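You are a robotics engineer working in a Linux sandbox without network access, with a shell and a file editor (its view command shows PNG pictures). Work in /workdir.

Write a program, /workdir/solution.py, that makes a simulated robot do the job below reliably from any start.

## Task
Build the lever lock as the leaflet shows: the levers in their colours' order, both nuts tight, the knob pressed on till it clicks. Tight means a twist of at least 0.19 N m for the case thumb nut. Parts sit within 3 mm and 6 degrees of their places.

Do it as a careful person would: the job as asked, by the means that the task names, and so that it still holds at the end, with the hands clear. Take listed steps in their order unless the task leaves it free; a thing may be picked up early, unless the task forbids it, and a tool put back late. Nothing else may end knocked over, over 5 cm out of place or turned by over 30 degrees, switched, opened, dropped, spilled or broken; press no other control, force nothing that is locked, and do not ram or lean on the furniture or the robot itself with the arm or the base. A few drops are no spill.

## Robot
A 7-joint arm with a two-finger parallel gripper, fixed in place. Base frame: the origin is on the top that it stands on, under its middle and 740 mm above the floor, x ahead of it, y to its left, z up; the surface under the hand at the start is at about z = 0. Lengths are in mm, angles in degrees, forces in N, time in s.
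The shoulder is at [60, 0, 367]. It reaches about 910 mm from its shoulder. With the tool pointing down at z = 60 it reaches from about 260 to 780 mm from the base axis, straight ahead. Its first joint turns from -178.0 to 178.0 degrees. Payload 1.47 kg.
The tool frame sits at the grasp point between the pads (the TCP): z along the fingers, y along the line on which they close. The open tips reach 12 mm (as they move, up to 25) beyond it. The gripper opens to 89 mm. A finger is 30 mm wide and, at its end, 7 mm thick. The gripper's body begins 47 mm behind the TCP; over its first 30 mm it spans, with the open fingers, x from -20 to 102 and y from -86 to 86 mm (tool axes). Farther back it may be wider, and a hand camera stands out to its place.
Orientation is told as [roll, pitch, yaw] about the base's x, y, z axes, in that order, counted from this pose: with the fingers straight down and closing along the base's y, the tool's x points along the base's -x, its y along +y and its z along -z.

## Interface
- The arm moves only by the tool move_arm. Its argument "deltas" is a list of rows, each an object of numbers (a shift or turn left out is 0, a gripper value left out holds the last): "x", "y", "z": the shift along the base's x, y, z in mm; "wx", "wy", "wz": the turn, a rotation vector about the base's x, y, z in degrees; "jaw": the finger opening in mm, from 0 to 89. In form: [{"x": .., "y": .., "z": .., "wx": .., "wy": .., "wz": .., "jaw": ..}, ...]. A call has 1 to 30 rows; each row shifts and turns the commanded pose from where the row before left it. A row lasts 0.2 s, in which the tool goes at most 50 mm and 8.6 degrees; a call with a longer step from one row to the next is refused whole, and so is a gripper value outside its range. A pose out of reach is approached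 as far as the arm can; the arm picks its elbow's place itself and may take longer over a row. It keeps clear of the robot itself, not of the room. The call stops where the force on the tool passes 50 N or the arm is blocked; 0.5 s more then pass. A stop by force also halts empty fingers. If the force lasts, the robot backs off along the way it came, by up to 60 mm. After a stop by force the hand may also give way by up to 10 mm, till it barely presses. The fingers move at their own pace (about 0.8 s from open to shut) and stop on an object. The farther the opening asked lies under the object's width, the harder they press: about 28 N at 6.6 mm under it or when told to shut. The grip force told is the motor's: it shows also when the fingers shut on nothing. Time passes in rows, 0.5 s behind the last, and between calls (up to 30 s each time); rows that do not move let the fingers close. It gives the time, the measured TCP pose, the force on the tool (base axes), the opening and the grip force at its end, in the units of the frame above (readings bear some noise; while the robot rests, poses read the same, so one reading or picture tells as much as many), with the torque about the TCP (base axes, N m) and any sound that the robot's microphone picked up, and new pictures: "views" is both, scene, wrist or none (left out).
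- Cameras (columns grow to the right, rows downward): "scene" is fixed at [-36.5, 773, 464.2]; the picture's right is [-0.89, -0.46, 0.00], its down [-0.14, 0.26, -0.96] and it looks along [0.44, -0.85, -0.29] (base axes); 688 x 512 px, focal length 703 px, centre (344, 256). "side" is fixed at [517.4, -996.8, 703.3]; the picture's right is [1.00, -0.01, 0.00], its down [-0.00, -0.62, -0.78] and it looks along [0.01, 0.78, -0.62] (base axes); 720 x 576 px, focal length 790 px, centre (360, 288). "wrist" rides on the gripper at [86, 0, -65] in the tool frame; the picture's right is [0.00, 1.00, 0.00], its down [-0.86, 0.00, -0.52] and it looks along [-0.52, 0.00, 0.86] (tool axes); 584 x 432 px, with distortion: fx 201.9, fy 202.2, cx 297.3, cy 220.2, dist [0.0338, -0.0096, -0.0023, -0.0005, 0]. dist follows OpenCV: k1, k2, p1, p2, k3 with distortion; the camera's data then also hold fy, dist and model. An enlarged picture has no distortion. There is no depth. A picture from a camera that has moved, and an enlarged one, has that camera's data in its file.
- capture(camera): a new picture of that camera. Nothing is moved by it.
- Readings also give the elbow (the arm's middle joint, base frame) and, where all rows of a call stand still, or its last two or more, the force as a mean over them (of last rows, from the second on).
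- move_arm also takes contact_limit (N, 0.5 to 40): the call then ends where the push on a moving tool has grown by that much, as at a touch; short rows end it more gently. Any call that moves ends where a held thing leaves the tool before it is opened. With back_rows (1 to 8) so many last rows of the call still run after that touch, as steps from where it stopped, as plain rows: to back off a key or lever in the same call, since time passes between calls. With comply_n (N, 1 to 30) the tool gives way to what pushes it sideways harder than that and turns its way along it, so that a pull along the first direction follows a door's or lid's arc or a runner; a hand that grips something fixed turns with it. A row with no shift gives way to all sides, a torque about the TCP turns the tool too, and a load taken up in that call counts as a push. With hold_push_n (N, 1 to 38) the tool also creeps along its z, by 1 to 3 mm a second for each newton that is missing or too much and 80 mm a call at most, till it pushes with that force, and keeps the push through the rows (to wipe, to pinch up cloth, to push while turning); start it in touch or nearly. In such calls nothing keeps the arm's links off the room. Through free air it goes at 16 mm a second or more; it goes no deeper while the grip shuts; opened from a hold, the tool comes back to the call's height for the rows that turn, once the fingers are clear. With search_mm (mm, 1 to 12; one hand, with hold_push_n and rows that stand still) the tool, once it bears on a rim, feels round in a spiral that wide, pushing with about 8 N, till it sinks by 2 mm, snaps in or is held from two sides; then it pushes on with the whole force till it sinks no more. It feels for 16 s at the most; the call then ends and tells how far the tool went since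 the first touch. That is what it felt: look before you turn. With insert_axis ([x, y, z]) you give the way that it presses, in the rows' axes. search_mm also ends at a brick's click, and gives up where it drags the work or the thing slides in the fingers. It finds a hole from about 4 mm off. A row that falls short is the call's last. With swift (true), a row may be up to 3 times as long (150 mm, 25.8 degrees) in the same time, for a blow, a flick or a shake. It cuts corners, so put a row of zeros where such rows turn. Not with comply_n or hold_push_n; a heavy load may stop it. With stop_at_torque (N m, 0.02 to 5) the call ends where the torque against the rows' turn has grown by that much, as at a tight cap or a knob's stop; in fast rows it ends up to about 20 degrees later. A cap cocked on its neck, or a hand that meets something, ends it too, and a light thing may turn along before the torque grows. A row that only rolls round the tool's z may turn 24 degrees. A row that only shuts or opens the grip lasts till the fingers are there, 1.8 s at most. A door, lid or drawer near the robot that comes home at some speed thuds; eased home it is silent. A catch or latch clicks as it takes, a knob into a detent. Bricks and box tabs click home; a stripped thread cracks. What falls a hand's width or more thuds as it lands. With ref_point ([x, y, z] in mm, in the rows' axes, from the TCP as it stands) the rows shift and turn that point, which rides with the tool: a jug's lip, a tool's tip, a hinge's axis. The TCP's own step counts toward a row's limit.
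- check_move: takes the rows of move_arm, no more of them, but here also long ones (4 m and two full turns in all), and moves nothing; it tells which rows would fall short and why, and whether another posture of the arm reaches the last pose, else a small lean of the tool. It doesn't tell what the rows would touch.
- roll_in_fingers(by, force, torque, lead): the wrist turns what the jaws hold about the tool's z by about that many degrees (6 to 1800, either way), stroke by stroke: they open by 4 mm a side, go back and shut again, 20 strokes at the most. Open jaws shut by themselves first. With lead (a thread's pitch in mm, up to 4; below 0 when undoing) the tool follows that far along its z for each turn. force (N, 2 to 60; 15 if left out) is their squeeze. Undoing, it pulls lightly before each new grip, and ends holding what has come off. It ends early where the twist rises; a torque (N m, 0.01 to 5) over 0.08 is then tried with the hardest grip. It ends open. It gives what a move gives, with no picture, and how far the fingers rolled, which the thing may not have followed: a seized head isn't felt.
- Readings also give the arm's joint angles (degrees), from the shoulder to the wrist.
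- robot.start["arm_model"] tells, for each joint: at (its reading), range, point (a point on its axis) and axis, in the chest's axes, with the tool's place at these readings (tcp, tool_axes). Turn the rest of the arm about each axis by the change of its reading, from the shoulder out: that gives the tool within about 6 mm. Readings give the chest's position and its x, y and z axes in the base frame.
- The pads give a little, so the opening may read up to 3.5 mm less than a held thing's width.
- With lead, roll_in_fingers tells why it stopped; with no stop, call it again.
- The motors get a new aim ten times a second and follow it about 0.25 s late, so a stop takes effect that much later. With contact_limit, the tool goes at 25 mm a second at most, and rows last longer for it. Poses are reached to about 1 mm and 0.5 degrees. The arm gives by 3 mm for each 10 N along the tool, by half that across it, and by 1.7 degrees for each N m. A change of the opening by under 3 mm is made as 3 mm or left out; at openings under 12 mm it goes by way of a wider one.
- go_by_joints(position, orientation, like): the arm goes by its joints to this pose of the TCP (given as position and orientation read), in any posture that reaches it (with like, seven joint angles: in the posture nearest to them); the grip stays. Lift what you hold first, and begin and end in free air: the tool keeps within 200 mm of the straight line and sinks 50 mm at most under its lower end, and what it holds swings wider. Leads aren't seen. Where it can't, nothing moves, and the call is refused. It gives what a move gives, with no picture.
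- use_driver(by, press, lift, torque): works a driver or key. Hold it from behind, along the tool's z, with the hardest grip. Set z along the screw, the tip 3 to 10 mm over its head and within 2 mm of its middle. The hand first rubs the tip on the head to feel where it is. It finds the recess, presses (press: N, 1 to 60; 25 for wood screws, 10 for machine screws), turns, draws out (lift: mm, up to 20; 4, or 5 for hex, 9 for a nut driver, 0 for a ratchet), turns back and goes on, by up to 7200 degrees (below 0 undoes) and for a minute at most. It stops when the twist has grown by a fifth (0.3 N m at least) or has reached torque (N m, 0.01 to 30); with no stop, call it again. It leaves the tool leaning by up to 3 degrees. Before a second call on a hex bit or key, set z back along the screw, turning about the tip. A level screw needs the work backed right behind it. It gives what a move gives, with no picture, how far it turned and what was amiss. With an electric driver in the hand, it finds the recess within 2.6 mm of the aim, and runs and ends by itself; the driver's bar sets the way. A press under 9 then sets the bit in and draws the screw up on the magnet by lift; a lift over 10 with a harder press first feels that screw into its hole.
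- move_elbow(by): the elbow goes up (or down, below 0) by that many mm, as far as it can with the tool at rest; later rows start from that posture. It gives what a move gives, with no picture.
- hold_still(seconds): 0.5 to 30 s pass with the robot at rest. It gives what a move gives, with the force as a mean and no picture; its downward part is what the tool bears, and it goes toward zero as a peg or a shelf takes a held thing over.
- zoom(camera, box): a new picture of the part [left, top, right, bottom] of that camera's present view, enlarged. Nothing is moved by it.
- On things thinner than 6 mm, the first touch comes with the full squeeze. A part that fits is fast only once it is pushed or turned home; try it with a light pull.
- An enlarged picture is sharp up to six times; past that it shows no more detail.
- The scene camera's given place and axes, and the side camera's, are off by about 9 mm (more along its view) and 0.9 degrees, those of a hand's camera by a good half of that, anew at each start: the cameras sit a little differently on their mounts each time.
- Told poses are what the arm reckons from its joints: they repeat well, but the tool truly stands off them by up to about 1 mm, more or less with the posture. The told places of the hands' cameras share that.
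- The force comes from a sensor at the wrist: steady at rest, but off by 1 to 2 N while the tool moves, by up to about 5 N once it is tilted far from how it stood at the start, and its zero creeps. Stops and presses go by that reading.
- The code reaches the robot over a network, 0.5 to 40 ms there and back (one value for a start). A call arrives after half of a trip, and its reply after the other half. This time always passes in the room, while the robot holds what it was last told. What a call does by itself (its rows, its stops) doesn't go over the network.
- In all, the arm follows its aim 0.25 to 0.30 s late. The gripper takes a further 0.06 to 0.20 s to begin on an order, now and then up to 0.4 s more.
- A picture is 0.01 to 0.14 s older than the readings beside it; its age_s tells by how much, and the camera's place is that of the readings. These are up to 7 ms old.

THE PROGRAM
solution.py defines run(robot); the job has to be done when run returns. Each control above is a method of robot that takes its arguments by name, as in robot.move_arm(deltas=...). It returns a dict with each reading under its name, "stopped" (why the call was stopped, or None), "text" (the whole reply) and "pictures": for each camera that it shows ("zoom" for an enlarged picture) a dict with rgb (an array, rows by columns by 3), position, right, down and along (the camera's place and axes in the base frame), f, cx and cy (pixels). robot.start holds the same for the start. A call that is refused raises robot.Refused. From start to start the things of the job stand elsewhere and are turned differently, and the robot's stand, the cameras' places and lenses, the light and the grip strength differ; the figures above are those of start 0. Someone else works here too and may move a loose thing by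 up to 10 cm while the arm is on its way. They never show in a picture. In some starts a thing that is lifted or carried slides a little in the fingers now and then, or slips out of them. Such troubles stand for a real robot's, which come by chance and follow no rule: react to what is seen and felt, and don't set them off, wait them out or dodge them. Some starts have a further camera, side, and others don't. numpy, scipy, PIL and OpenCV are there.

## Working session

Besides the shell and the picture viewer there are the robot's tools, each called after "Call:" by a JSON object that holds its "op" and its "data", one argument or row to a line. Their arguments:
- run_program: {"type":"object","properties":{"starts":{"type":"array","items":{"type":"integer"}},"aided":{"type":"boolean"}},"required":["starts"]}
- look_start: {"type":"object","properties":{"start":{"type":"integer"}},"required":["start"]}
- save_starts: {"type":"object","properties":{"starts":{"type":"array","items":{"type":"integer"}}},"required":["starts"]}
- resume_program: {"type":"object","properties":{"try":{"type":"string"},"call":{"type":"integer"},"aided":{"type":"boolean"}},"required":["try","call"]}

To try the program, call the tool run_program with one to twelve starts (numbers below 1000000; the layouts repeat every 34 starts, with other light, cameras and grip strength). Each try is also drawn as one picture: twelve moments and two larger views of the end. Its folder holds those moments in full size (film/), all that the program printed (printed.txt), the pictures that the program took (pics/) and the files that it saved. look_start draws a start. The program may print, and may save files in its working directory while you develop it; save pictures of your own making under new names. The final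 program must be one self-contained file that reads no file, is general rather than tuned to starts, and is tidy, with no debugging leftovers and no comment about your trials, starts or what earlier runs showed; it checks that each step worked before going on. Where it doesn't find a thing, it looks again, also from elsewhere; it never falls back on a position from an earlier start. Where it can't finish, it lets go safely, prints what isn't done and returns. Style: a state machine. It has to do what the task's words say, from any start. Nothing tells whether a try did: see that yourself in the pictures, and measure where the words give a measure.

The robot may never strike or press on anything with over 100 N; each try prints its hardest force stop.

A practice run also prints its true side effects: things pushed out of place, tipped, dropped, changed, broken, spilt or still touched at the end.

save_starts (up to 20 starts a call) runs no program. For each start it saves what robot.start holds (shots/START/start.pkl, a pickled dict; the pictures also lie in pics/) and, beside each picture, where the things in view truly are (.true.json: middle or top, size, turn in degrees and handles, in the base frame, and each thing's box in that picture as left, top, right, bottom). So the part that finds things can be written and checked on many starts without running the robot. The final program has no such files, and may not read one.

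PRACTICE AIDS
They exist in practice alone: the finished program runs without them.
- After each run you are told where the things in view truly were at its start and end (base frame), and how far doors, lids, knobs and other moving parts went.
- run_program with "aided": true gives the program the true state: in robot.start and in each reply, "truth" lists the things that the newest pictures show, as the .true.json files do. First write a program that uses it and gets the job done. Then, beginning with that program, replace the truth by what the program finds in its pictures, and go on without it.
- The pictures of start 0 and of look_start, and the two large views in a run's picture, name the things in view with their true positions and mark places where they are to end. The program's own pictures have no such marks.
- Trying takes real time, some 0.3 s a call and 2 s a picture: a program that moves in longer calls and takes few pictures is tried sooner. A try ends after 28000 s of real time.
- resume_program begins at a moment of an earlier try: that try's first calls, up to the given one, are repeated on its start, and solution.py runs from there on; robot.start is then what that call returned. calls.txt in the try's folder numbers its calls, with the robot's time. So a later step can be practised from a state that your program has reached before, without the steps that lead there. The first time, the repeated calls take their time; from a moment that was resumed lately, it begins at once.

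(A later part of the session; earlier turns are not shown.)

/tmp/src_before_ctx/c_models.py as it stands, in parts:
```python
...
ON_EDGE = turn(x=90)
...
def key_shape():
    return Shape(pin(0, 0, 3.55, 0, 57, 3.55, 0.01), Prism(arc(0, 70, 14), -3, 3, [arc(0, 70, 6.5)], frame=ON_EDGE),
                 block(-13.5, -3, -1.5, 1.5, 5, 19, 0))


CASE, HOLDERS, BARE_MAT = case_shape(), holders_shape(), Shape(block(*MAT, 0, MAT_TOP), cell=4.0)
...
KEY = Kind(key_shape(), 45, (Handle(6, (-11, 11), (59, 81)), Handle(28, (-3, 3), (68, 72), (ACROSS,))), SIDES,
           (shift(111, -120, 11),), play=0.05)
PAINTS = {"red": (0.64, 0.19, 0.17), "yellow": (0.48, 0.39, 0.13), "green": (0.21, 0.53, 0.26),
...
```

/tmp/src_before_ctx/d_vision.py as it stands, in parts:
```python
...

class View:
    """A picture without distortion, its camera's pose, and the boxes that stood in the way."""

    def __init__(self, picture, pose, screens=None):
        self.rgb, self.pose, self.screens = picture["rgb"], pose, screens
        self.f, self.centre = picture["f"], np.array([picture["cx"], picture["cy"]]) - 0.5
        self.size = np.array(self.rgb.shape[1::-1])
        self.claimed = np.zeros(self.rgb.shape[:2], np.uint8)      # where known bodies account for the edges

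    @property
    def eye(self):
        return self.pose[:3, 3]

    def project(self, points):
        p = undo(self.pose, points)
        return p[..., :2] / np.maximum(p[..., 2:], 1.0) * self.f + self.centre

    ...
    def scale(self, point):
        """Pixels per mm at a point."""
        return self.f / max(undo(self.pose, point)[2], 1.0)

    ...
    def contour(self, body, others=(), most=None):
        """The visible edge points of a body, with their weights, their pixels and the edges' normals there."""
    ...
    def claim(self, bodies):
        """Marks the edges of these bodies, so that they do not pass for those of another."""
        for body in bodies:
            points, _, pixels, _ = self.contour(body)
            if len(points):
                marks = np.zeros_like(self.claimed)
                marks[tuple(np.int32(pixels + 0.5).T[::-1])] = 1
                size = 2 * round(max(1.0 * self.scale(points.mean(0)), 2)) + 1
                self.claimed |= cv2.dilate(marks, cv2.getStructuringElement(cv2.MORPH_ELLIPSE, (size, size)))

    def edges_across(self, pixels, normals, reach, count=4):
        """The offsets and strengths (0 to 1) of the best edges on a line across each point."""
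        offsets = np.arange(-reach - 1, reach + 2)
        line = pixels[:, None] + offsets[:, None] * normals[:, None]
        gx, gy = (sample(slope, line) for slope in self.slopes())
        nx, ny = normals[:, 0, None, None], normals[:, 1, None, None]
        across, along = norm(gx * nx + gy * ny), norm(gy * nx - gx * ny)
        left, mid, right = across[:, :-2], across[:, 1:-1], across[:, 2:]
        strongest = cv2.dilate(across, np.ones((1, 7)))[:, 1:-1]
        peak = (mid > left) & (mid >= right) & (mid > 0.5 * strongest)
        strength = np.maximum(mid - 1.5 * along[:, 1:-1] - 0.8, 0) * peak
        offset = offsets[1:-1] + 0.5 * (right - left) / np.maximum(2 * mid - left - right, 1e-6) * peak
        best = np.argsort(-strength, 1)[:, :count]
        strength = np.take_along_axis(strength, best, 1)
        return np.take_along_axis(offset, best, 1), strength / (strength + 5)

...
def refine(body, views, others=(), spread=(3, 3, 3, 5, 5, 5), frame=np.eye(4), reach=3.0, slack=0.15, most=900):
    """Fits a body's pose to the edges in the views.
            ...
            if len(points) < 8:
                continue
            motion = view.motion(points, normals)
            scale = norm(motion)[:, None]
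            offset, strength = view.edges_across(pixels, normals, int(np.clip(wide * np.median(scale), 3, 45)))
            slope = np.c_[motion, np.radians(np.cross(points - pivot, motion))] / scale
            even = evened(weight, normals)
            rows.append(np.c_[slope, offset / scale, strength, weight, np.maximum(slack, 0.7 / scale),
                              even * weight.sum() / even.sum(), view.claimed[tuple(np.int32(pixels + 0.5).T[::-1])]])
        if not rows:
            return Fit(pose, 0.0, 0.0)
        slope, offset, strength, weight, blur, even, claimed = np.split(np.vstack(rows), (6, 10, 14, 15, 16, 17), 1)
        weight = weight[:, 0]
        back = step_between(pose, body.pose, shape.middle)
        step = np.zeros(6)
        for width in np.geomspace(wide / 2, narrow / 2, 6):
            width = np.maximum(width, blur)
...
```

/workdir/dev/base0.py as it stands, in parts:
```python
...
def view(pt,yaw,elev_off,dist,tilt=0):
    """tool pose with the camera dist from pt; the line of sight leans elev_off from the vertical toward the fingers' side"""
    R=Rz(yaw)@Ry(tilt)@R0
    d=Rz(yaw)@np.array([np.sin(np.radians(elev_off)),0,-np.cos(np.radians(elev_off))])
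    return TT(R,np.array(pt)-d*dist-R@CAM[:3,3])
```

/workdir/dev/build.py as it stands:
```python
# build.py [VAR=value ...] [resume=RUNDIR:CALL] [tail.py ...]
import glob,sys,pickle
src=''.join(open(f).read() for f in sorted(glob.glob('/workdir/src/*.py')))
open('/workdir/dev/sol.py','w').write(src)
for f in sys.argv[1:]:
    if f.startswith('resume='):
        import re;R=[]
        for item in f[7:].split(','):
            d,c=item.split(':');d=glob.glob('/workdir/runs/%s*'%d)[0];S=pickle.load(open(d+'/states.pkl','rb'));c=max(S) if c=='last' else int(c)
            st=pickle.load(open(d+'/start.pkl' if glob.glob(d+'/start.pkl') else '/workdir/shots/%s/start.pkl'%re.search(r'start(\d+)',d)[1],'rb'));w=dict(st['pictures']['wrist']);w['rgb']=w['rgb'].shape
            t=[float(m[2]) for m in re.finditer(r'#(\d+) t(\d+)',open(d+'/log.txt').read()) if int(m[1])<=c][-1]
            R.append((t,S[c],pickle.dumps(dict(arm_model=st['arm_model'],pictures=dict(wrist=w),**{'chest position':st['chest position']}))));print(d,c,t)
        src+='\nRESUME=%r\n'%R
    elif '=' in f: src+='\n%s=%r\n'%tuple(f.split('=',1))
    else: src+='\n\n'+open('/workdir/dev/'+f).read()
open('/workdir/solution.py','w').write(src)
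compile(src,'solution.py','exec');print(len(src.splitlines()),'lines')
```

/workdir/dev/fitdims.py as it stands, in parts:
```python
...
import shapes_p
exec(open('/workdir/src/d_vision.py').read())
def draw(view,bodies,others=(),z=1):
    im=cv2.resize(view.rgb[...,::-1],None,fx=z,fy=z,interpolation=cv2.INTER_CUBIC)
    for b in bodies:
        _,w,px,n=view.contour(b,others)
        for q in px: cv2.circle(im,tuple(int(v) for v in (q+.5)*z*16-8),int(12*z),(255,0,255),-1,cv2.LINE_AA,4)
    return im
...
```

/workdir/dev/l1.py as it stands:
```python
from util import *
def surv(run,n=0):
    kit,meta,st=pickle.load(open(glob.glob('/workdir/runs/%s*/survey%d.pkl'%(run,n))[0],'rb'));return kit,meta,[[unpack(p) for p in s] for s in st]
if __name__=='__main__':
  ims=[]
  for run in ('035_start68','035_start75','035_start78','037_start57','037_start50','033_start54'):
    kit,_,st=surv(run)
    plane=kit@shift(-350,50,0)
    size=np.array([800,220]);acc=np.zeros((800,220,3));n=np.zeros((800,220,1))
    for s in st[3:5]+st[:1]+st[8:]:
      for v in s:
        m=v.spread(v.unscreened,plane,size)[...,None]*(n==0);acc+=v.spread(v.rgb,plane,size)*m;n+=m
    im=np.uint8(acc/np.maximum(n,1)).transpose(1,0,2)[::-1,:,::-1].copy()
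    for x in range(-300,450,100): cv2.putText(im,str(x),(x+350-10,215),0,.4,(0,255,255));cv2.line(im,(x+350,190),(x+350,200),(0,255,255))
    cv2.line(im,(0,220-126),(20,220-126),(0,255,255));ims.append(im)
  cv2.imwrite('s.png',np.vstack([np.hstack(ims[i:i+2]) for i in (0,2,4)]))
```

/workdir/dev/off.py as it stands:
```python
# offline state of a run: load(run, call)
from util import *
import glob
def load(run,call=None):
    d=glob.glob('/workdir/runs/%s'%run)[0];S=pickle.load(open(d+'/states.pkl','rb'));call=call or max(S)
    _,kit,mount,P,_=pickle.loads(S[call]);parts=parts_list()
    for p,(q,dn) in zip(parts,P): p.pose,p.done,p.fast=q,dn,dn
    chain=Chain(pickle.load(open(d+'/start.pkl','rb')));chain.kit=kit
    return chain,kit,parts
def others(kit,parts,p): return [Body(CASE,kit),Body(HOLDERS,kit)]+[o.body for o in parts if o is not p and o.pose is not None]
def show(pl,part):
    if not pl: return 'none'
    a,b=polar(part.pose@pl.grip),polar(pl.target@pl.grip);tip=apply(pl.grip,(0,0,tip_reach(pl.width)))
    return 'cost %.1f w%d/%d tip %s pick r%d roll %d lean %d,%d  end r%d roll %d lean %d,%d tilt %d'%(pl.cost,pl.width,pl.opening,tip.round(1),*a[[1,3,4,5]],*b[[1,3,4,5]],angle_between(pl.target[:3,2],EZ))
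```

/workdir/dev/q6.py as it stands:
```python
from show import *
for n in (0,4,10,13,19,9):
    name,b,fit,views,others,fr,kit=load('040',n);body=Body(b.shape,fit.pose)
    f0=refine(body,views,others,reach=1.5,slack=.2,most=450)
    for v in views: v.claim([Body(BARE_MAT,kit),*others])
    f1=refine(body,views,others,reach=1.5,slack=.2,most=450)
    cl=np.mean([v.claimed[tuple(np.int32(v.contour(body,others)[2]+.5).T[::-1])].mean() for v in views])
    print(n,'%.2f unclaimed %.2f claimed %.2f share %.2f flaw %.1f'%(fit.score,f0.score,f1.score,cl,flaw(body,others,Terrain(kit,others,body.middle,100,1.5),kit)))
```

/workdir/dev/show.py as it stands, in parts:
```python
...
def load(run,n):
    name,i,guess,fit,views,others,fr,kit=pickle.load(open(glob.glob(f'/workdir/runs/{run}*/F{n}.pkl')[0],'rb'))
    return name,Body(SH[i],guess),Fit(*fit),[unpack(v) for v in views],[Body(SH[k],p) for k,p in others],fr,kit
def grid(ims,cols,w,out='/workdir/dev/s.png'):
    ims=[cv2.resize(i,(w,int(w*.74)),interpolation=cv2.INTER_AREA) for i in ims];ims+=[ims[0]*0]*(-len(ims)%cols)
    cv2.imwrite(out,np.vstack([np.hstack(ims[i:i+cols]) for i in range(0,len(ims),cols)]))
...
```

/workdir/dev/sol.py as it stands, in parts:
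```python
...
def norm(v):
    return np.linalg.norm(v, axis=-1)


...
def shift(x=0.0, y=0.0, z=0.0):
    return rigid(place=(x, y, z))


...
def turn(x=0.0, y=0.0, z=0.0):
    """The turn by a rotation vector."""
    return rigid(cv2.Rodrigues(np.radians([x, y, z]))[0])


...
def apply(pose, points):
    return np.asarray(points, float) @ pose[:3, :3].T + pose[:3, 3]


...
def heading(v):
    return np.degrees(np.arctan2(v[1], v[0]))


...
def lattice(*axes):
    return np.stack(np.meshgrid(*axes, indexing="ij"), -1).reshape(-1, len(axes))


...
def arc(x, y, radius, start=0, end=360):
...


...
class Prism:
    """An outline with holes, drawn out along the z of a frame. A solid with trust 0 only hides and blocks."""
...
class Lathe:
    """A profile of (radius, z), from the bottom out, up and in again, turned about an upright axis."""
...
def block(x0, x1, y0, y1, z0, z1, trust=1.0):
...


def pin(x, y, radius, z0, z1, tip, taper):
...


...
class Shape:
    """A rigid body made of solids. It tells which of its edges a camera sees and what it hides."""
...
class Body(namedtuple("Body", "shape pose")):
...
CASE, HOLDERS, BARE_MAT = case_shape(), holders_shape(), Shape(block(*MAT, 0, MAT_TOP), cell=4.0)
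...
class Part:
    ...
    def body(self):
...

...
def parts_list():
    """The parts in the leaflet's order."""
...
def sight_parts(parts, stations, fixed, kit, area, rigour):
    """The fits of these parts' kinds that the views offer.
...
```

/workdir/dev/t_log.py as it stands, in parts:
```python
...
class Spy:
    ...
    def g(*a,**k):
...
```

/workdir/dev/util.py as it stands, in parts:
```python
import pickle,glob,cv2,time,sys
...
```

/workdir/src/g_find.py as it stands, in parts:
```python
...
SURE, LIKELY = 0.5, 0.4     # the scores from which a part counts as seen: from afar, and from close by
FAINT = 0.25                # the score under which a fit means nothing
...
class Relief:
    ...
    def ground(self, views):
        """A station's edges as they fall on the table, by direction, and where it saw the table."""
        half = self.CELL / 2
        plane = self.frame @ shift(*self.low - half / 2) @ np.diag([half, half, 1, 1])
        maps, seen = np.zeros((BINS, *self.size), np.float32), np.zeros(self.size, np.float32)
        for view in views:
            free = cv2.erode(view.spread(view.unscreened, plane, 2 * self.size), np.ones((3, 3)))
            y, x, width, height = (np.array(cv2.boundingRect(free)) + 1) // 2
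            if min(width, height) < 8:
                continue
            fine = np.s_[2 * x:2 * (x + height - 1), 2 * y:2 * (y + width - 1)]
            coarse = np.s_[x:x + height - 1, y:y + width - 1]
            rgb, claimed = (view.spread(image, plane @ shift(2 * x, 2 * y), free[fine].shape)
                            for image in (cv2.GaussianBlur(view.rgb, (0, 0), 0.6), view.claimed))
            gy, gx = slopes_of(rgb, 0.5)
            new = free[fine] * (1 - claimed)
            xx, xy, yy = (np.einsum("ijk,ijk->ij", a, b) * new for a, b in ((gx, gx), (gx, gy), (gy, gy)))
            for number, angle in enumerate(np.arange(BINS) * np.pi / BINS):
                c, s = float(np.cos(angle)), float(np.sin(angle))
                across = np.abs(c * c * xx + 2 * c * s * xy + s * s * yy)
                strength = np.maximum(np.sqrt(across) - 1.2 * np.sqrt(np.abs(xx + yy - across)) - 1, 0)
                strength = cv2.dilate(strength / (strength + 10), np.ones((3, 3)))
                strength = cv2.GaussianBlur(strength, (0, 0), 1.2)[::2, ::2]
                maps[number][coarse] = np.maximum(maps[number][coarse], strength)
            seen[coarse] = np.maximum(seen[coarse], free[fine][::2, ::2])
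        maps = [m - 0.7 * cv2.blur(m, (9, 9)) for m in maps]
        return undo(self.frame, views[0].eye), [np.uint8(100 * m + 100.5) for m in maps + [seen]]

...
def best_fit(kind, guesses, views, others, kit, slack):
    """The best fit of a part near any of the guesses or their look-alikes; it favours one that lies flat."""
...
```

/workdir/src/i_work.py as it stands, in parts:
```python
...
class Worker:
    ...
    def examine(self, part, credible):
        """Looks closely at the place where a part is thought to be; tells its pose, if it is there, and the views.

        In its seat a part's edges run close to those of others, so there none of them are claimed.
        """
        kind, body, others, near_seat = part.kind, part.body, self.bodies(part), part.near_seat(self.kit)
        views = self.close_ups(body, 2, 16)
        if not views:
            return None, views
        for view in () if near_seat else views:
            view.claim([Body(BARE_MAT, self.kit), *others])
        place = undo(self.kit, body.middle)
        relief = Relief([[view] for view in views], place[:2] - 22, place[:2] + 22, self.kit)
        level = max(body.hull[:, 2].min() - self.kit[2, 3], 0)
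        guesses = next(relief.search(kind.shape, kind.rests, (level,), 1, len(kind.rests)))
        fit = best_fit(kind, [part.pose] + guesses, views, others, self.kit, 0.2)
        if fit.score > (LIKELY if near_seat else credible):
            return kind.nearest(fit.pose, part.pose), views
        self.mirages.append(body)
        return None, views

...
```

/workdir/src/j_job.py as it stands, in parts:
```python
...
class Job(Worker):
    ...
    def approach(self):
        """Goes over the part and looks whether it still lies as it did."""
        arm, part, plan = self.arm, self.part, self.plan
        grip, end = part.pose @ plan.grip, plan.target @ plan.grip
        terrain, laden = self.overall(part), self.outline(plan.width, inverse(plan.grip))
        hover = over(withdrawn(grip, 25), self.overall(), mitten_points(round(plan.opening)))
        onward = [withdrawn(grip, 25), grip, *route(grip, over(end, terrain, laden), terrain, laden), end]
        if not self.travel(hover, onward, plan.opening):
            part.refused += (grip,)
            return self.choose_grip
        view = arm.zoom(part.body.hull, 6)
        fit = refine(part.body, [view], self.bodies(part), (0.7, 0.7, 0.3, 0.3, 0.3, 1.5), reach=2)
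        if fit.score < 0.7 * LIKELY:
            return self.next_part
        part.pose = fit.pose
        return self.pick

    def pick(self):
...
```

View /workdir/dev/s.png

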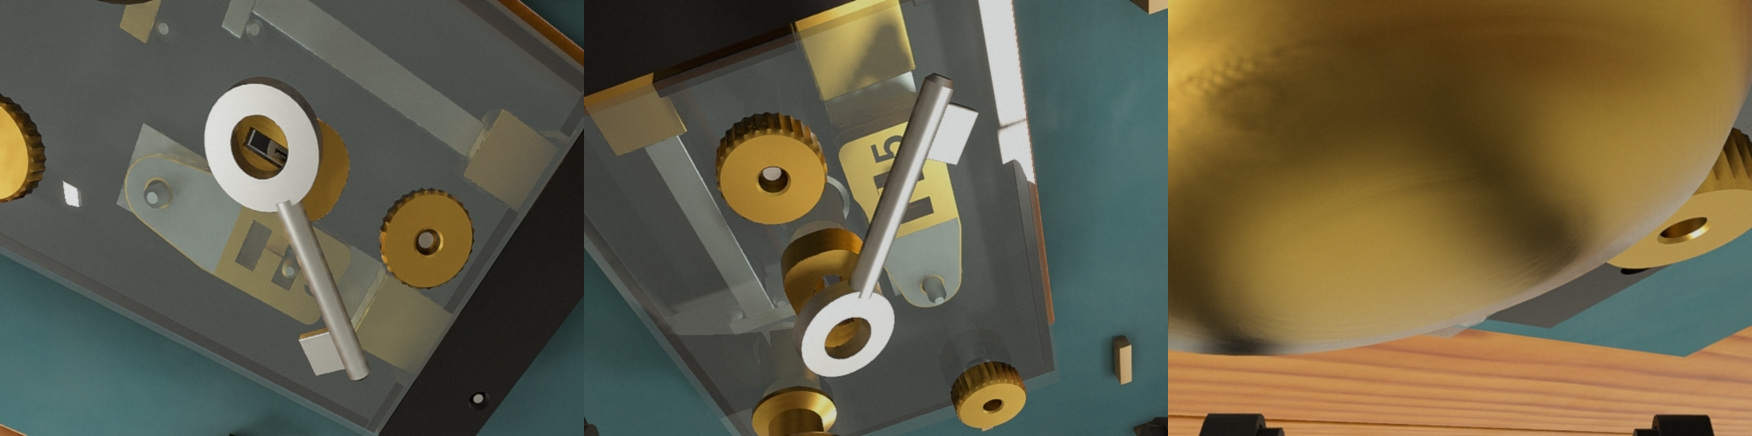

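```bash
cd /workdir; dev/E <<'E'
sub('src/d_vision.py','''class View:
''','''def direction_bits(normals, rounding):
    """For each edge, the one of eight bits that stands for its direction."""
    return np.uint8(1 << np.int32(heading(normals.T) / 22.5 + 8 + rounding) % 8)


class View:
''','''      # where known bodies account for the edges
''','''      # the edges that known bodies account for, by direction
''')
cut('src/d_vision.py','            points, _, pixels, _ = self.contour(body)','    def edges_across','''            points, _, pixels, normals = self.contour(body)
            if len(points):
                reach = int(np.clip(self.scale(points.mean(0)) + 0.5, 2, 12))
                around = lattice(*[range(-reach, reach + 1)] * 2)
                x, y = np.clip(np.int32(pixels + 0.5) + around[norm(around) < reach + 0.5, None], 0, self.size - 1).T
                np.bitwise_or.at(self.claimed, (y, x), (direction_bits(normals, 0) | direction_bits(normals, 1))[:, None])

    def is_claimed(self, pixels, normals):
        return self.claimed[tuple(np.int32(pixels + 0.5).T[::-1])] & direction_bits(normals, 0.5) > 0

''')
sub('src/d_vision.py','view.claimed[tuple(np.int32(pixels + 0.5).T[::-1])]])','view.is_claimed(pixels, normals)])')
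sub('src/g_find.py','0.6), view.claimed))','0.6), np.sign(view.claimed)))')
sub('src/c_models.py','''    return Shape(pin(0, 0, 3.55, 0, 57, 3.55, 0.01), Prism(arc(0, 70, 14), -3, 3, [arc(0, 70, 6.5)], frame=ON_EDGE),
                 block(-13.5, -3, -1.5, 1.5, 5, 19, 0))''','''    return Shape(Lathe([(0, 0), (2.3, 0), (3.55, 2), (3.55, 57), (0, 57)]), block(-13.5, -3, -1.5, 1.5, 5, 19),
                 Prism(arc(0, 70, 14), -3, 3, [arc(0, 70, 6.5)], frame=ON_EDGE))''','(shift(111, -120, 11),), play=0.05)','(shift(111, -120, 11),), likes=(turn(z=180),), play=0.05)')
sub('src/i_work.py','''        self.mirages.append(body)
''','''        if fit.score < FAINT:
            self.mirages.append(body)
''')
sub('src/j_job.py','''        if fit.score < 0.7 * LIKELY:
            return self.next_part
        part.pose = fit.pose
        return self.pick
''','''        if fit.seen < 25:       # something else hides it from here
            return self.pick
        if fit.score < 0.7 * LIKELY:
            part.refused += (grip,)
            return self.next_part
        part.pose = fit.pose
        return self.pick
''')
E
cd dev; python3 build.py; python3 q6.py; cat > q7.py <<'E'
from show import *
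ims=[]
for n in (0,28):
    name,b,fit,views,others,fr,kit=load('040',n)
    t=time.time()
    for v in views: v.claim([Body(BARE_MAT,kit),*others])
    print('claim',time.time()-t)
    for tw in (np.eye(4),turn(z=180)):
        f=refine(Body(KEY.shape,fit.pose@tw),views,others,reach=1.5,slack=.2,most=450);print(n,'%.2f'%f.score,f.seen)
    f=best_fit(KEY,[fit.pose],views,others,kit,.2)
    for v in views:
        c=np.int32(v.project(apply(f.pose,(-4,0,12))));im=draw(v,[Body(KEY.shape,f.pose)],others,3);im=np.pad(im,((300,300),(300,300),(0,0)))[3*c[1]+300-222:3*c[1]+300+222,3*c[0]:3*c[0]+600];ims.append(im)
grid(ims,2,600)
E
python3 q7.py
```

```text
2393 lines
0 0.38 unclaimed 0.51 claimed 0.46 share 29.66 flaw 0.0
4 0.38 unclaimed 0.52 claimed 0.47 share 36.35 flaw 0.0
10 0.28 unclaimed 0.32 claimed 0.27 share 35.67 flaw 0.0
13 0.29 unclaimed 0.32 claimed 0.28 share 27.81 flaw 0.0
19 0.29 unclaimed 0.32 claimed 0.28 share 22.32 flaw 0.0
9 0.27 unclaimed 0.40 claimed 0.31 share 68.67 flaw 0.0
claim 0.8420443534851074
0 0.46 467.7181167747997
0 0.38 480.57064478665734
claim 0.07431173324584961
28 0.42 484.935613912228
28 0.51 460.42719091278036
```

View /workdir/dev/s.png

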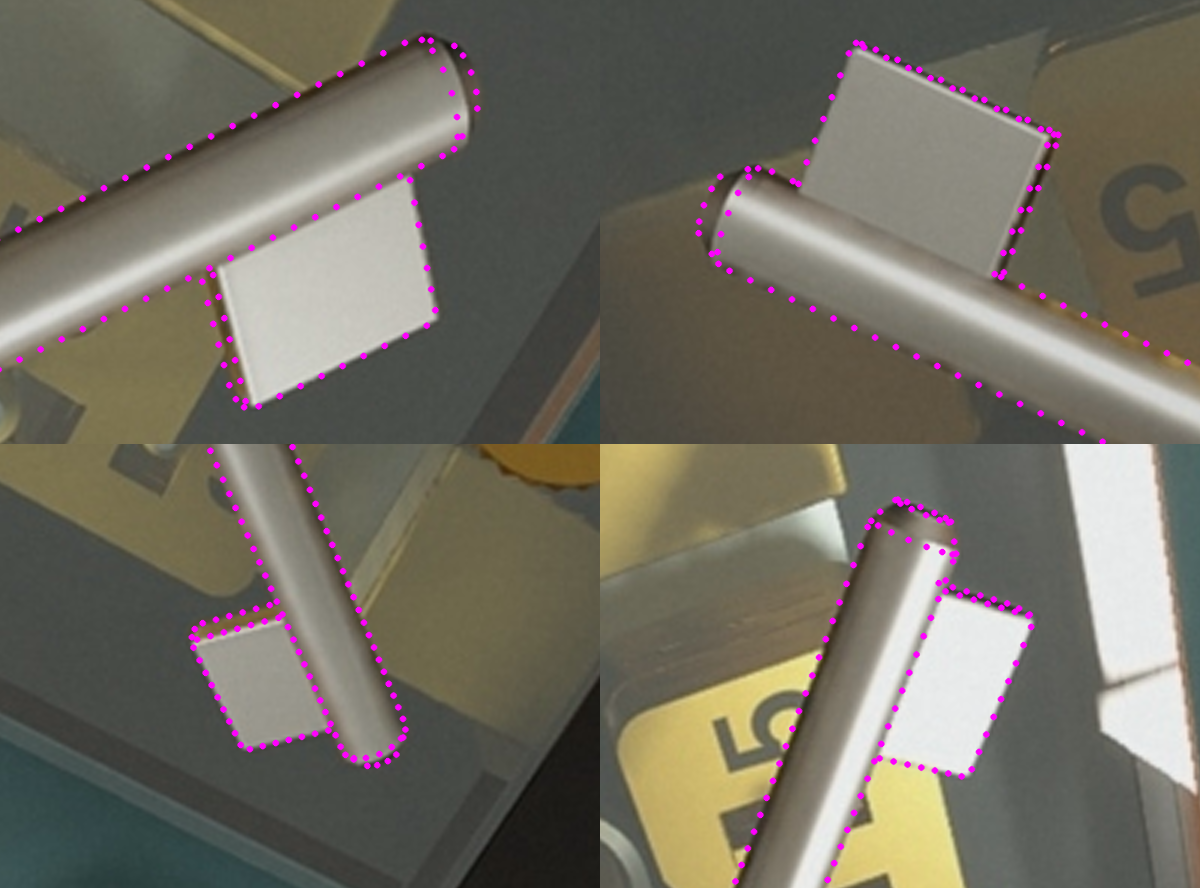

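```bash
cd /workdir/dev; cat > q8.py <<'E'
from l1 import *
from off import load
SH=[CASE,HOLDERS]+[p.kind.shape for p in parts_list()]
for run in sys.argv[1:]:
    kit,(names,fixed,area,th),st=surv(run,0);P=parts_list();fixed=[Body(SH[i],q) for i,q in fixed]
    t=time.time();o=sorted(sight_parts(P,st,fixed,kit,area,th),key=lambda s:-s[1].score)
    S=pickle.load(open(glob.glob('/workdir/runs/%s/states.pkl'%run)[0],'rb'));_,_,old=load(run,min(S));row=''
    for k in dict.fromkeys(p.kind for p in P):
        mine=[p for p in old if p.kind is k and p.pose is not None];f=[f for kk,f in o if kk is k];good=[min([norm(Body(k.shape,g.pose).middle-p.body.middle) for p in mine]+[99])<4 for g in f]
        n=sum(p.kind is k for p in P)
        row+=' %s %s%.2f/%.2f'%([p.name for p in P if p.kind is k][0][:4],'' if sum(good[:n])==n else 'XX',min([g.score for g in f[:n]]+[9]),max([g.score for g,ok in zip(f,good) if not ok]+[0]))
    print(run[-2:],'%.0fs'%(time.time()-t),row.replace('0.','.'),flush=True)
E
(python3 q8.py 035_start68 035_start74 035_start75 035_start76 033_start54 > o1.txt 2>&1 & python3 q8.py 035_start78 035_start81 035_start82 035_start83 033_start52 > o2.txt 2>&1; wait); cat o1.txt o2.txt
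```

```text
68 22s  dead .73/.00 red  .59/.00 foll .58/.00 curt .58/.38 latc .55/.26 keep .53/.00 cove .58/.00 firs .72/.00 spin .64/.00 knob .44/.00 key .59/.00
74 16s  dead .58/.39 red  .59/.00 foll .56/.00 curt .64/.30 latc .61/.00 keep .64/.00 cove .62/.00 firs .75/.00 spin .69/.00 knob .56/.00 key .62/.00
75 23s  dead .74/.00 red  .58/.00 foll .57/.00 curt .59/.33 latc .55/.00 keep .51/.00 cove .54/.00 firs .66/.00 spin .58/.00 knob .41/.00 key .57/.00
76 17s  dead .65/.00 red  .62/.00 foll .64/.00 curt .66/.25 latc .56/.00 keep .59/.00 cove .64/.00 firs .73/.00 spin .73/.00 knob .54/.00 key .66/.00
54 35s  dead .63/.00 red  .58/.00 foll .47/.36 curt .46/.37 latc .54/.28 keep .50/.35 cove .58/.00 firs .62/.00 spin .55/.00 knob .42/.00 key .54/.00
78 19s  dead .67/.00 red  .59/.00 foll .57/.00 curt .64/.33 latc .56/.00 keep .60/.26 cove .66/.00 firs .45/.27 spin .59/.00 knob .47/.00 key .57/.00
81 15s  dead .68/.00 red  .57/.00 foll .65/.00 curt .66/.43 latc .50/.32 keep .59/.00 cove .64/.00 firs .55/.00 spin .69/.00 knob .62/.00 key .63/.00
82 19s  dead .75/.00 red  .59/.00 foll .61/.00 curt .51/.35 latc .55/.00 keep .56/.00 cove .62/.00 firs .68/.00 spin .67/.00 knob .56/.00 key .62/.00
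83 23s  dead .62/.00 red  .47/.00 foll .58/.00 curt .57/.36 latc .46/.27 keep .59/.32 cove .54/.00 firs .56/.00 spin .63/.00 knob .53/.00 key .60/.00
52 19s  dead .70/.00 red  .53/.00 foll .61/.00 curt .58/.38 latc .56/.00 keep .59/.00 cove .58/.00 firs .65/.00 spin .50/.28 knob .49/.00 key .42/.00
```

```bash
cd /workdir; python3 dev/build.py t_log.py; rm -rf runs/0{0,1,2}*/pics
```

```text
2481 lines
```

Call:
{"op": "run_program", "data": {
  "starts": [61,62,66,67,88,92,40,42]
}}

```text
start 61: the program ran to its end; ended at 1359 s after 1002 calls; force stops 0; side effects: none; picture: runs/041_start61/film.png
truly, at the start (base frame, mm): dead bolt middle [315.0, 233.0, 31.0], turned 90.0 degrees; red lock lever middle [213.0, 368.0, 21.0], turned 0.0 degrees; yellow lock lever middle [213.0, 252.0, 21.0], turned 0.0 degrees; green lock lever middle [213.0, 426.0, 21.0], turned 0.0 degrees; blue lock lever middle [213.0, 194.0, 21.0], turned 0.0 degrees; white lock lever middle [213.0, 310.0, 21.0], turned 0.0 degrees; key curtain middle [741.0, 228.0, 23.0], turned 22.0 degrees; latch follower middle [827.0, 220.0, 8.0], turned 93.0 degrees; latch bolt middle [315.0, 385.0, 20.0], turned 90.0 degrees; bolt keep middle [685.0, 98.0, 16.0], turned -101.0 degrees; clear lock cover middle [702.0, 385.0, 27.0], turned 0.0 degrees; knob spindle middle [510.0, 195.0, 41.0], turned 0.0 degrees; bit key middle [575.0, 195.0, 53.0], turned 0.0 degrees; case thumb nut middle [409.0, 93.0, 7.0], turned -96.0 degrees; case thumb nut middle [545.0, 111.0, 7.0], turned 131.0 degrees; door knob middle [799.0, 286.0, 33.0], turned -161.0 degrees
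truly, at the end (base frame, mm): dead bolt middle [492.0, 290.0, 46.0], turned 0.0 degrees; red lock lever middle [469.0, 290.0, 38.0], turned 0.0 degrees; yellow lock lever middle [469.0, 291.0, 41.0], turned 1.0 degrees; green lock lever middle [469.0, 290.0, 44.0], turned 0.0 degrees; blue lock lever middle [469.0, 290.0, 47.0], turned 0.0 degrees; white lock lever middle [469.0, 290.0, 50.0], turned 1.0 degrees; key curtain middle [478.0, 318.0, 45.0], turned -1.0 degrees; latch follower middle [423.0, 341.0, 47.0], turned 0.0 degrees; latch bolt middle [498.0, 348.0, 42.0], turned 0.0 degrees; bolt keep middle [555.0, 314.0, 45.0], turned 0.0 degrees; clear lock cover middle [465.0, 315.0, 68.0], turned 0.0 degrees; knob spindle middle [423.0, 349.0, 62.0], turned 0.0 degrees; bit key middle [477.0, 319.0, 75.0], turned 0.0 degrees; case thumb nut middle [406.0, 284.0, 72.0], turned 56.0 degrees; case thumb nut middle [516.0, 319.0, 72.0], turned -62.0 degrees; door knob middle [423.0, 349.0, 90.0], turned 173.0 degrees
Trouble: the keep slipped
Trouble: the spindle does not go into its seat
kit [464.2 313.9 -0.0] -0.0
The lock is built.

start 62: the program ran to its end; ended at 1202 s after 848 calls; force stops 0; side effects: none; picture: runs/041_start62/film.png
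truly, at the start (base frame, mm): dead bolt middle [317.0, -199.0, 31.0], turned 45.0 degrees; red lock lever middle [340.0, -32.0, 21.0], turned -45.0 degrees; yellow lock lever middle [258.0, -114.0, 21.0], turned -45.0 degrees; green lock lever middle [381.0, 9.0, 21.0], turned -45.0 degrees; blue lock lever middle [217.0, -155.0, 21.0], turned -45.0 degrees; white lock lever middle [299.0, -73.0, 21.0], turned -45.0 degrees; key curtain middle [548.0, -414.0, 23.0], turned -45.0 degrees; latch follower middle [602.0, -555.0, 25.0], turned -93.0 degrees; latch bolt middle [408.0, -81.0, 20.0], turned -110.0 degrees; bolt keep middle [481.0, -537.0, 22.0], turned 96.0 degrees; clear lock cover middle [698.0, -366.0, 27.0], turned -45.0 degrees; knob spindle middle [428.0, -364.0, 41.0], turned -45.0 degrees; bit key middle [474.0, -410.0, 53.0], turned -45.0 degrees; case thumb nut middle [324.0, -323.0, 9.0], turned 154.0 degrees; case thumb nut middle [357.0, -386.0, 7.0], turned -66.0 degrees; door knob middle [696.0, -499.0, 33.0], turned 129.0 degrees
truly, at the end (base frame, mm): dead bolt middle [483.0, -284.0, 46.0], turned -45.0 degrees; red lock lever middle [467.0, -268.0, 38.0], turned -45.0 degrees; yellow lock lever middle [467.0, -268.0, 41.0], turned -44.0 degrees; green lock lever middle [467.0, -268.0, 44.0], turned -45.0 degrees; blue lock lever middle [467.0, -268.0, 47.0], turned -45.0 degrees; white lock lever middle [467.0, -268.0, 50.0], turned -45.0 degrees; key curtain middle [493.0, -255.0, 45.0], turned -42.0 degrees; latch follower middle [470.0, -200.0, 47.0], turned -44.0 degrees; latch bolt middle [528.0, -247.0, 42.0], turned -45.0 degrees; bolt keep middle [545.0, -312.0, 45.0], turned -45.0 degrees; clear lock cover middle [481.0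, -248.0, 68.0], turned -45.0 degrees; knob spindle middle [476.0, -194.0, 62.0], turned -44.0 degrees; bit key middle [493.0, -255.0, 75.0], turned -45.0 degrees; case thumb nut middle [418.0, -228.0, 72.0], turned 25.0 degrees; case thumb nut middle [520.0, -281.0, 72.0], turned -80.0 degrees; door knob middle [476.0, -194.0, 90.0], turned 172.0 degrees
kit [480.4 -247.6 0.1] -44.9
The lock is built.

start 66: the program ran to its end; ended at 1069 s after 746 calls; force stops 0; side effects: none; picture: runs/041_start66/film.png
truly, at the start (base frame, mm): dead bolt middle [284.0, -31.0, 29.0], turned 135.0 degrees; red lock lever middle [305.0, 74.0, 21.0], turned -45.0 degrees; yellow lock lever middle [222.0, -8.0, 21.0], turned -45.0 degrees; green lock lever middle [346.0, 115.0, 21.0], turned -45.0 degrees; blue lock lever middle [182.0, -49.0, 21.0], turned -45.0 degrees; white lock lever middle [264.0, 33.0, 21.0], turned -45.0 degrees; key curtain middle [577.0, -376.0, 23.0], turned 174.0 degrees; latch follower middle [534.0, -478.0, 14.0], turned -12.0 degrees; latch bolt middle [389.0, 14.0, 20.0], turned 45.0 degrees; bolt keep middle [456.0, -376.0, 27.0], turned -60.0 degrees; clear lock cover middle [663.0, -260.0, 27.0], turned -45.0 degrees; knob spindle middle [392.0, -258.0, 41.0], turned -45.0 degrees; bit key middle [438.0, -304.0, 53.0], turned -45.0 degrees; case thumb nut middle [272.0, -177.0, 18.0], turned 50.0 degrees; case thumb nut middle [341.0, -358.0, 7.0], turned -3.0 degrees; door knob middle [628.0, -395.0, 33.0], turned 48.0 degrees
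truly, at the end (base frame, mm): dead bolt middle [447.0, -178.0, 46.0], turned -45.0 degrees; red lock lever middle [431.0, -161.0, 38.0], turned -45.0 degrees; yellow lock lever middle [431.0, -161.0, 41.0], turned -45.0 degrees; green lock lever middle [431.0, -161.0, 44.0], turned -45.0 degrees; blue lock lever middle [431.0, -161.0, 47.0], turned -45.0 degrees; white lock lever middle [431.0, -161.0, 50.0], turned -45.0 degrees; key curtain middle [457.0, -148.0, 45.0], turned -45.0 degrees; latch follower middle [433.0, -93.0, 47.0], turned -45.0 degrees; latch bolt middle [492.0, -140.0, 42.0], turned -45.0 degrees; bolt keep middle [510.0, -206.0, 45.0], turned -45.0 degrees; clear lock cover middle [444.0, -141.0, 68.0], turned -45.0 degrees; knob spindle middle [439.0, -88.0, 62.0], turned -44.0 degrees; bit key middle [457.0, -148.0, 75.0], turned -45.0 degrees; case thumb nut middle [382.0, -121.0, 72.0], turned -173.0 degrees; case thumb nut middle [485.0, -174.0, 72.0], turned 147.0 degrees; door knob middle [439.0, -88.0, 90.0], turned 82.0 degrees
kit [444.3 -140.7 -0.0] -45.0
The lock is built.

start 67: the program ran to its end; ended at 1194 s after 850 calls; force stops 0; side effects: none; picture: runs/041_start67/film.png
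truly, at the start (base frame, mm): dead bolt middle [265.0, 183.0, 31.0], turned 90.0 degrees; red lock lever middle [163.0, 318.0, 21.0], turned 0.0 degrees; yellow lock lever middle [163.0, 202.0, 21.0], turned 0.0 degrees; green lock lever middle [163.0, 376.0, 21.0], turned 0.0 degrees; blue lock lever middle [163.0, 144.0, 21.0], turned 0.0 degrees; white lock lever middle [163.0, 260.0, 21.0], turned 0.0 degrees; key curtain middle [580.0, 195.0, 23.0], turned 0.0 degrees; latch follower middle [729.0, 169.0, 25.0], turned 75.0 degrees; latch bolt middle [265.0, 335.0, 20.0], turned 90.0 degrees; bolt keep middle [678.0, 69.0, 23.0], turned 165.0 degrees; clear lock cover middle [652.0, 335.0, 27.0], turned 0.0 degrees; knob spindle middle [460.0, 145.0, 41.0], turned 0.0 degrees; bit key middle [525.0, 145.0, 53.0], turned 0.0 degrees; case thumb nut middle [508.0, 72.0, 7.0], turned 94.0 degrees; case thumb nut middle [394.0, 63.0, 7.0], turned 168.0 degrees; door knob middle [691.0, 225.0, 33.0], turned 175.0 degrees
truly, at the end (base frame, mm): dead bolt middle [443.0, 241.0, 46.0], turned 0.0 degrees; red lock lever middle [420.0, 240.0, 38.0], turned 0.0 degrees; yellow lock lever middle [419.0, 241.0, 41.0], turned 1.0 degrees; green lock lever middle [419.0, 240.0, 44.0], turned 0.0 degrees; blue lock lever middle [420.0, 240.0, 47.0], turned 0.0 degrees; white lock lever middle [420.0, 241.0, 50.0], turned 0.0 degrees; key curtain middle [429.0, 268.0, 45.0], turned -3.0 degrees; latch follower middle [373.0, 291.0, 47.0], turned -1.0 degrees; latch bolt middle [448.0, 298.0, 42.0], turned 0.0 degrees; bolt keep middle [506.0, 264.0, 45.0], turned 0.0 degrees; clear lock cover middle [414.0, 265.0, 68.0], turned 0.0 degrees; knob spindle middle [373.0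, 299.0, 62.0], turned -2.0 degrees; bit key middle [428.0, 268.0, 75.0], turned 0.0 degrees; case thumb nut middle [356.0, 235.0, 72.0], turned -33.0 degrees; case thumb nut middle [466.0, 270.0, 72.0], turned -65.0 degrees; door knob middle [373.0, 299.0, 90.0], turned -156.0 degrees
kit [414.8 264.5 -0.0] -0.0
The lock is built.

start 88: the program ran to its end; ended at 1061 s after 740 calls; force stops 0; side effects: none; picture: runs/041_start88/film.png
truly, at the start (base frame, mm): dead bolt middle [265.0, 183.0, 31.0], turned 90.0 degrees; red lock lever middle [163.0, 318.0, 21.0], turned 0.0 degrees; yellow lock lever middle [163.0, 202.0, 21.0], turned 0.0 degrees; green lock lever middle [163.0, 376.0, 21.0], turned 0.0 degrees; blue lock lever middle [163.0, 144.0, 21.0], turned 0.0 degrees; white lock lever middle [163.0, 260.0, 21.0], turned 0.0 degrees; key curtain middle [722.0, 84.0, 9.0], turned 0.0 degrees; latch follower middle [635.0, 190.0, 25.0], turned 0.0 degrees; latch bolt middle [265.0, 335.0, 20.0], turned 90.0 degrees; bolt keep middle [572.0, 58.0, 16.0], turned 62.0 degrees; clear lock cover middle [652.0, 335.0, 27.0], turned 0.0 degrees; knob spindle middle [460.0, 145.0, 41.0], turned 0.0 degrees; bit key middle [525.0, 145.0, 53.0], turned 0.0 degrees; case thumb nut middle [312.0, 33.0, 7.0], turned -95.0 degrees; case thumb nut middle [364.0, 87.0, 7.0], turned 86.0 degrees; door knob middle [748.0, 224.0, 33.0], turned 117.0 degrees
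truly, at the end (base frame, mm): dead bolt middle [443.0, 241.0, 46.0], turned 0.0 degrees; red lock lever middle [419.0, 241.0, 38.0], turned 0.0 degrees; yellow lock lever middle [420.0, 241.0, 41.0], turned 1.0 degrees; green lock lever middle [420.0, 242.0, 44.0], turned 1.0 degrees; blue lock lever middle [419.0, 241.0, 47.0], turned 0.0 degrees; white lock lever middle [420.0, 241.0, 50.0], turned -1.0 degrees; key curtain middle [428.0, 269.0, 45.0], turned -2.0 degrees; latch follower middle [373.0, 291.0, 47.0], turned -2.0 degrees; latch bolt middle [448.0, 299.0, 42.0], turned 0.0 degrees; bolt keep middle [506.0, 265.0, 45.0], turned 0.0 degrees; clear lock cover middle [414.0, 265.0, 68.0], turned 0.0 degrees; knob spindle middle [373.0, 298.0, 62.0], turned -3.0 degrees; bit key middle [428.0, 269.0, 75.0], turned 0.0 degrees; case thumb nut middle [467.0, 270.0, 72.0], turned 62.0 degrees; case thumb nut middle [357.0, 235.0, 72.0], turned 162.0 degrees; door knob middle [373.0, 298.0, 90.0], turned 98.0 degrees
kit [414.7 264.5 -0.1] -0.2
The lock is built.

start 92: the program ran to its end; ended at 1010 s after 722 calls; force stops 0; side effects: none; picture: runs/041_start92/film.png
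truly, at the start (base frame, mm): dead bolt middle [265.0, 233.0, 31.0], turned 90.0 degrees; red lock lever middle [163.0, 368.0, 21.0], turned 0.0 degrees; yellow lock lever middle [163.0, 252.0, 21.0], turned 0.0 degrees; green lock lever middle [163.0, 426.0, 21.0], turned 0.0 degrees; blue lock lever middle [163.0, 194.0, 21.0], turned 0.0 degrees; white lock lever middle [163.0, 310.0, 21.0], turned 0.0 degrees; key curtain middle [580.0, 245.0, 23.0], turned 0.0 degrees; latch follower middle [758.0, 205.0, 19.0], turned -124.0 degrees; latch bolt middle [261.0, 414.0, 20.0], turned -138.0 degrees; bolt keep middle [559.0, 106.0, 22.0], turned 150.0 degrees; clear lock cover middle [652.0, 385.0, 27.0], turned 0.0 degrees; knob spindle middle [460.0, 195.0, 41.0], turned 0.0 degrees; bit key middle [525.0, 195.0, 53.0], turned 0.0 degrees; case thumb nut middle [401.0, 204.0, 18.0], turned -73.0 degrees; case thumb nut middle [472.0, 69.0, 7.0], turned -142.0 degrees; door knob middle [700.0, 260.0, 33.0], turned 0.0 degrees
truly, at the end (base frame, mm): dead bolt middle [442.0, 291.0, 46.0], turned 0.0 degrees; red lock lever middle [419.0, 291.0, 38.0], turned 0.0 degrees; yellow lock lever middle [419.0, 291.0, 41.0], turned 0.0 degrees; green lock lever middle [419.0, 291.0, 44.0], turned -1.0 degrees; blue lock lever middle [419.0, 291.0, 47.0], turned -1.0 degrees; white lock lever middle [420.0, 291.0, 50.0], turned 0.0 degrees; key curtain middle [428.0, 319.0, 45.0], turned 1.0 degrees; latch follower middle [373.0, 341.0, 47.0], turned 0.0 degrees; latch bolt middle [448.0, 348.0, 42.0], turned 0.0 degrees; bolt keep middle [506.0, 315.0, 45.0], turned 0.0 degrees; clear lock cover middle [414.0, 315.0, 68.0], turned 0.0 degrees; knob spindle middle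 [373.0, 350.0, 62.0], turned 0.0 degrees; bit key middle [428.0, 319.0, 75.0], turned 0.0 degrees; case thumb nut middle [356.0, 285.0, 72.0], turned 48.0 degrees; case thumb nut middle [466.0, 320.0, 72.0], turned -4.0 degrees; door knob middle [373.0, 350.0, 90.0], turned 13.0 degrees
kit [414.3 315.3 0.0] 0.1
The lock is built.

start 40: the program ran to its end; ended at 1180 s after 853 calls; force stops 0; side effects: none; picture: runs/041_start40/film.png
truly, at the start (base frame, mm): dead bolt middle [250.0, -135.0, 24.0], turned 43.0 degrees; red lock lever middle [305.0, 3.0, 21.0], turned -45.0 degrees; yellow lock lever middle [223.0, -79.0, 21.0], turned -45.0 degrees; green lock lever middle [346.0, 45.0, 21.0], turned -45.0 degrees; blue lock lever middle [182.0, -120.0, 21.0], turned -45.0 degrees; white lock lever middle [264.0, -38.0, 21.0], turned -45.0 degrees; key curtain middle [513.0, -378.0, 23.0], turned -45.0 degrees; latch follower middle [659.0, -512.0, 8.0], turned 85.0 degrees; latch bolt middle [389.0, -57.0, 20.0], turned 45.0 degrees; bolt keep middle [471.0, -537.0, 22.0], turned -24.0 degrees; clear lock cover middle [663.0, -330.0, 27.0], turned -45.0 degrees; knob spindle middle [392.0, -329.0, 41.0], turned -45.0 degrees; bit key middle [438.0, -375.0, 53.0], turned -45.0 degrees; case thumb nut middle [328.0, -365.0, 7.0], turned 73.0 degrees; case thumb nut middle [248.0, -311.0, 7.0], turned 140.0 degrees; door knob middle [608.0, -453.0, 33.0], turned -45.0 degrees
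truly, at the end (base frame, mm): dead bolt middle [447.0, -248.0, 46.0], turned -45.0 degrees; red lock lever middle [431.0, -232.0, 38.0], turned -46.0 degrees; yellow lock lever middle [431.0, -232.0, 41.0], turned -45.0 degrees; green lock lever middle [431.0, -232.0, 44.0], turned -45.0 degrees; blue lock lever middle [431.0, -231.0, 47.0], turned -45.0 degrees; white lock lever middle [431.0, -231.0, 50.0], turned -45.0 degrees; key curtain middle [457.0, -218.0, 45.0], turned -46.0 degrees; latch follower middle [433.0, -163.0, 47.0], turned -44.0 degrees; latch bolt middle [492.0, -211.0, 42.0], turned -45.0 degrees; bolt keep middle [509.0, -276.0, 45.0], turned -46.0 degrees; clear lock cover middle [444.0, -211.0, 68.0], turned -45.0 degrees; knob spindle middle [439.0, -158.0, 62.0], turned -44.0 degrees; bit key middle [457.0, -218.0, 75.0], turned -45.0 degrees; case thumb nut middle [484.0, -244.0, 72.0], turned -62.0 degrees; case thumb nut middle [382.0, -191.0, 72.0], turned -32.0 degrees; door knob middle [439.0, -158.0, 90.0], turned -15.0 degrees
Trouble: the latch bolt slipped
Trouble: the second nut slipped
kit [443.8 -210.7 0.0] -45.0
The lock is built.

start 42: the program ran to its end; ended at 1331 s after 972 calls; force stops 0; side effects: none; picture: runs/041_start42/film.png
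truly, at the start (base frame, mm): dead bolt middle [330.0, -132.0, 31.0], turned 56.0 degrees; red lock lever middle [340.0, 39.0, 21.0], turned -45.0 degrees; yellow lock lever middle [258.0, -43.0, 21.0], turned -45.0 degrees; green lock lever middle [381.0, 80.0, 21.0], turned -45.0 degrees; blue lock lever middle [217.0, -84.0, 21.0], turned -45.0 degrees; white lock lever middle [299.0, -2.0, 21.0], turned -45.0 degrees; key curtain middle [527.0, -513.0, 12.0], turned 7.0 degrees; latch follower middle [583.0, -385.0, 25.0], turned -45.0 degrees; latch bolt middle [613.0, -119.0, 20.0], turned 147.0 degrees; bolt keep middle [421.0, -402.0, 15.0], turned -133.0 degrees; clear lock cover middle [698.0, -295.0, 27.0], turned -45.0 degrees; knob spindle middle [428.0, -293.0, 41.0], turned -45.0 degrees; bit key middle [474.0, -339.0, 53.0], turned -45.0 degrees; case thumb nut middle [322.0, -331.0, 7.0], turned -84.0 degrees; case thumb nut middle [354.0, -257.0, 18.0], turned 119.0 degrees; door knob middle [677.0, -430.0, 33.0], turned -83.0 degrees
truly, at the end (base frame, mm): dead bolt middle [483.0, -213.0, 46.0], turned -45.0 degrees; red lock lever middle [466.0, -196.0, 38.0], turned -46.0 degrees; yellow lock lever middle [467.0, -196.0, 41.0], turned -45.0 degrees; green lock lever middle [466.0, -196.0, 44.0], turned -45.0 degrees; blue lock lever middle [466.0, -196.0, 47.0], turned -46.0 degrees; white lock lever middle [466.0, -196.0, 50.0], turned -45.0 degrees; key curtain middle [492.0, -183.0, 45.0], turned -45.0 degrees; latch follower middle [468.0, -127.0, 47.0], turned -46.0 degrees; latch bolt middle [528.0, -175.0, 42.0], turned -45.0 degrees; bolt keep middle [544.0, -241.0, 45.0], turned -46.0 degrees; clear lock cover middle [479.0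, -176.0, 68.0], turned -45.0 degrees; knob spindle middle [474.0, -122.0, 62.0], turned -46.0 degrees; bit key middle [492.0, -182.0, 75.0], turned -45.0 degrees; case thumb nut middle [520.0, -209.0, 72.0], turned 68.0 degrees; case thumb nut middle [417.0, -156.0, 72.0], turned -99.0 degrees; door knob middle [474.0, -122.0, 90.0], turned -92.0 degrees
Trouble: the red lever slipped
Trouble: the follower does not go into its seat
kit [480.9 -175.6 0.1] -44.9
The lock is built.
```

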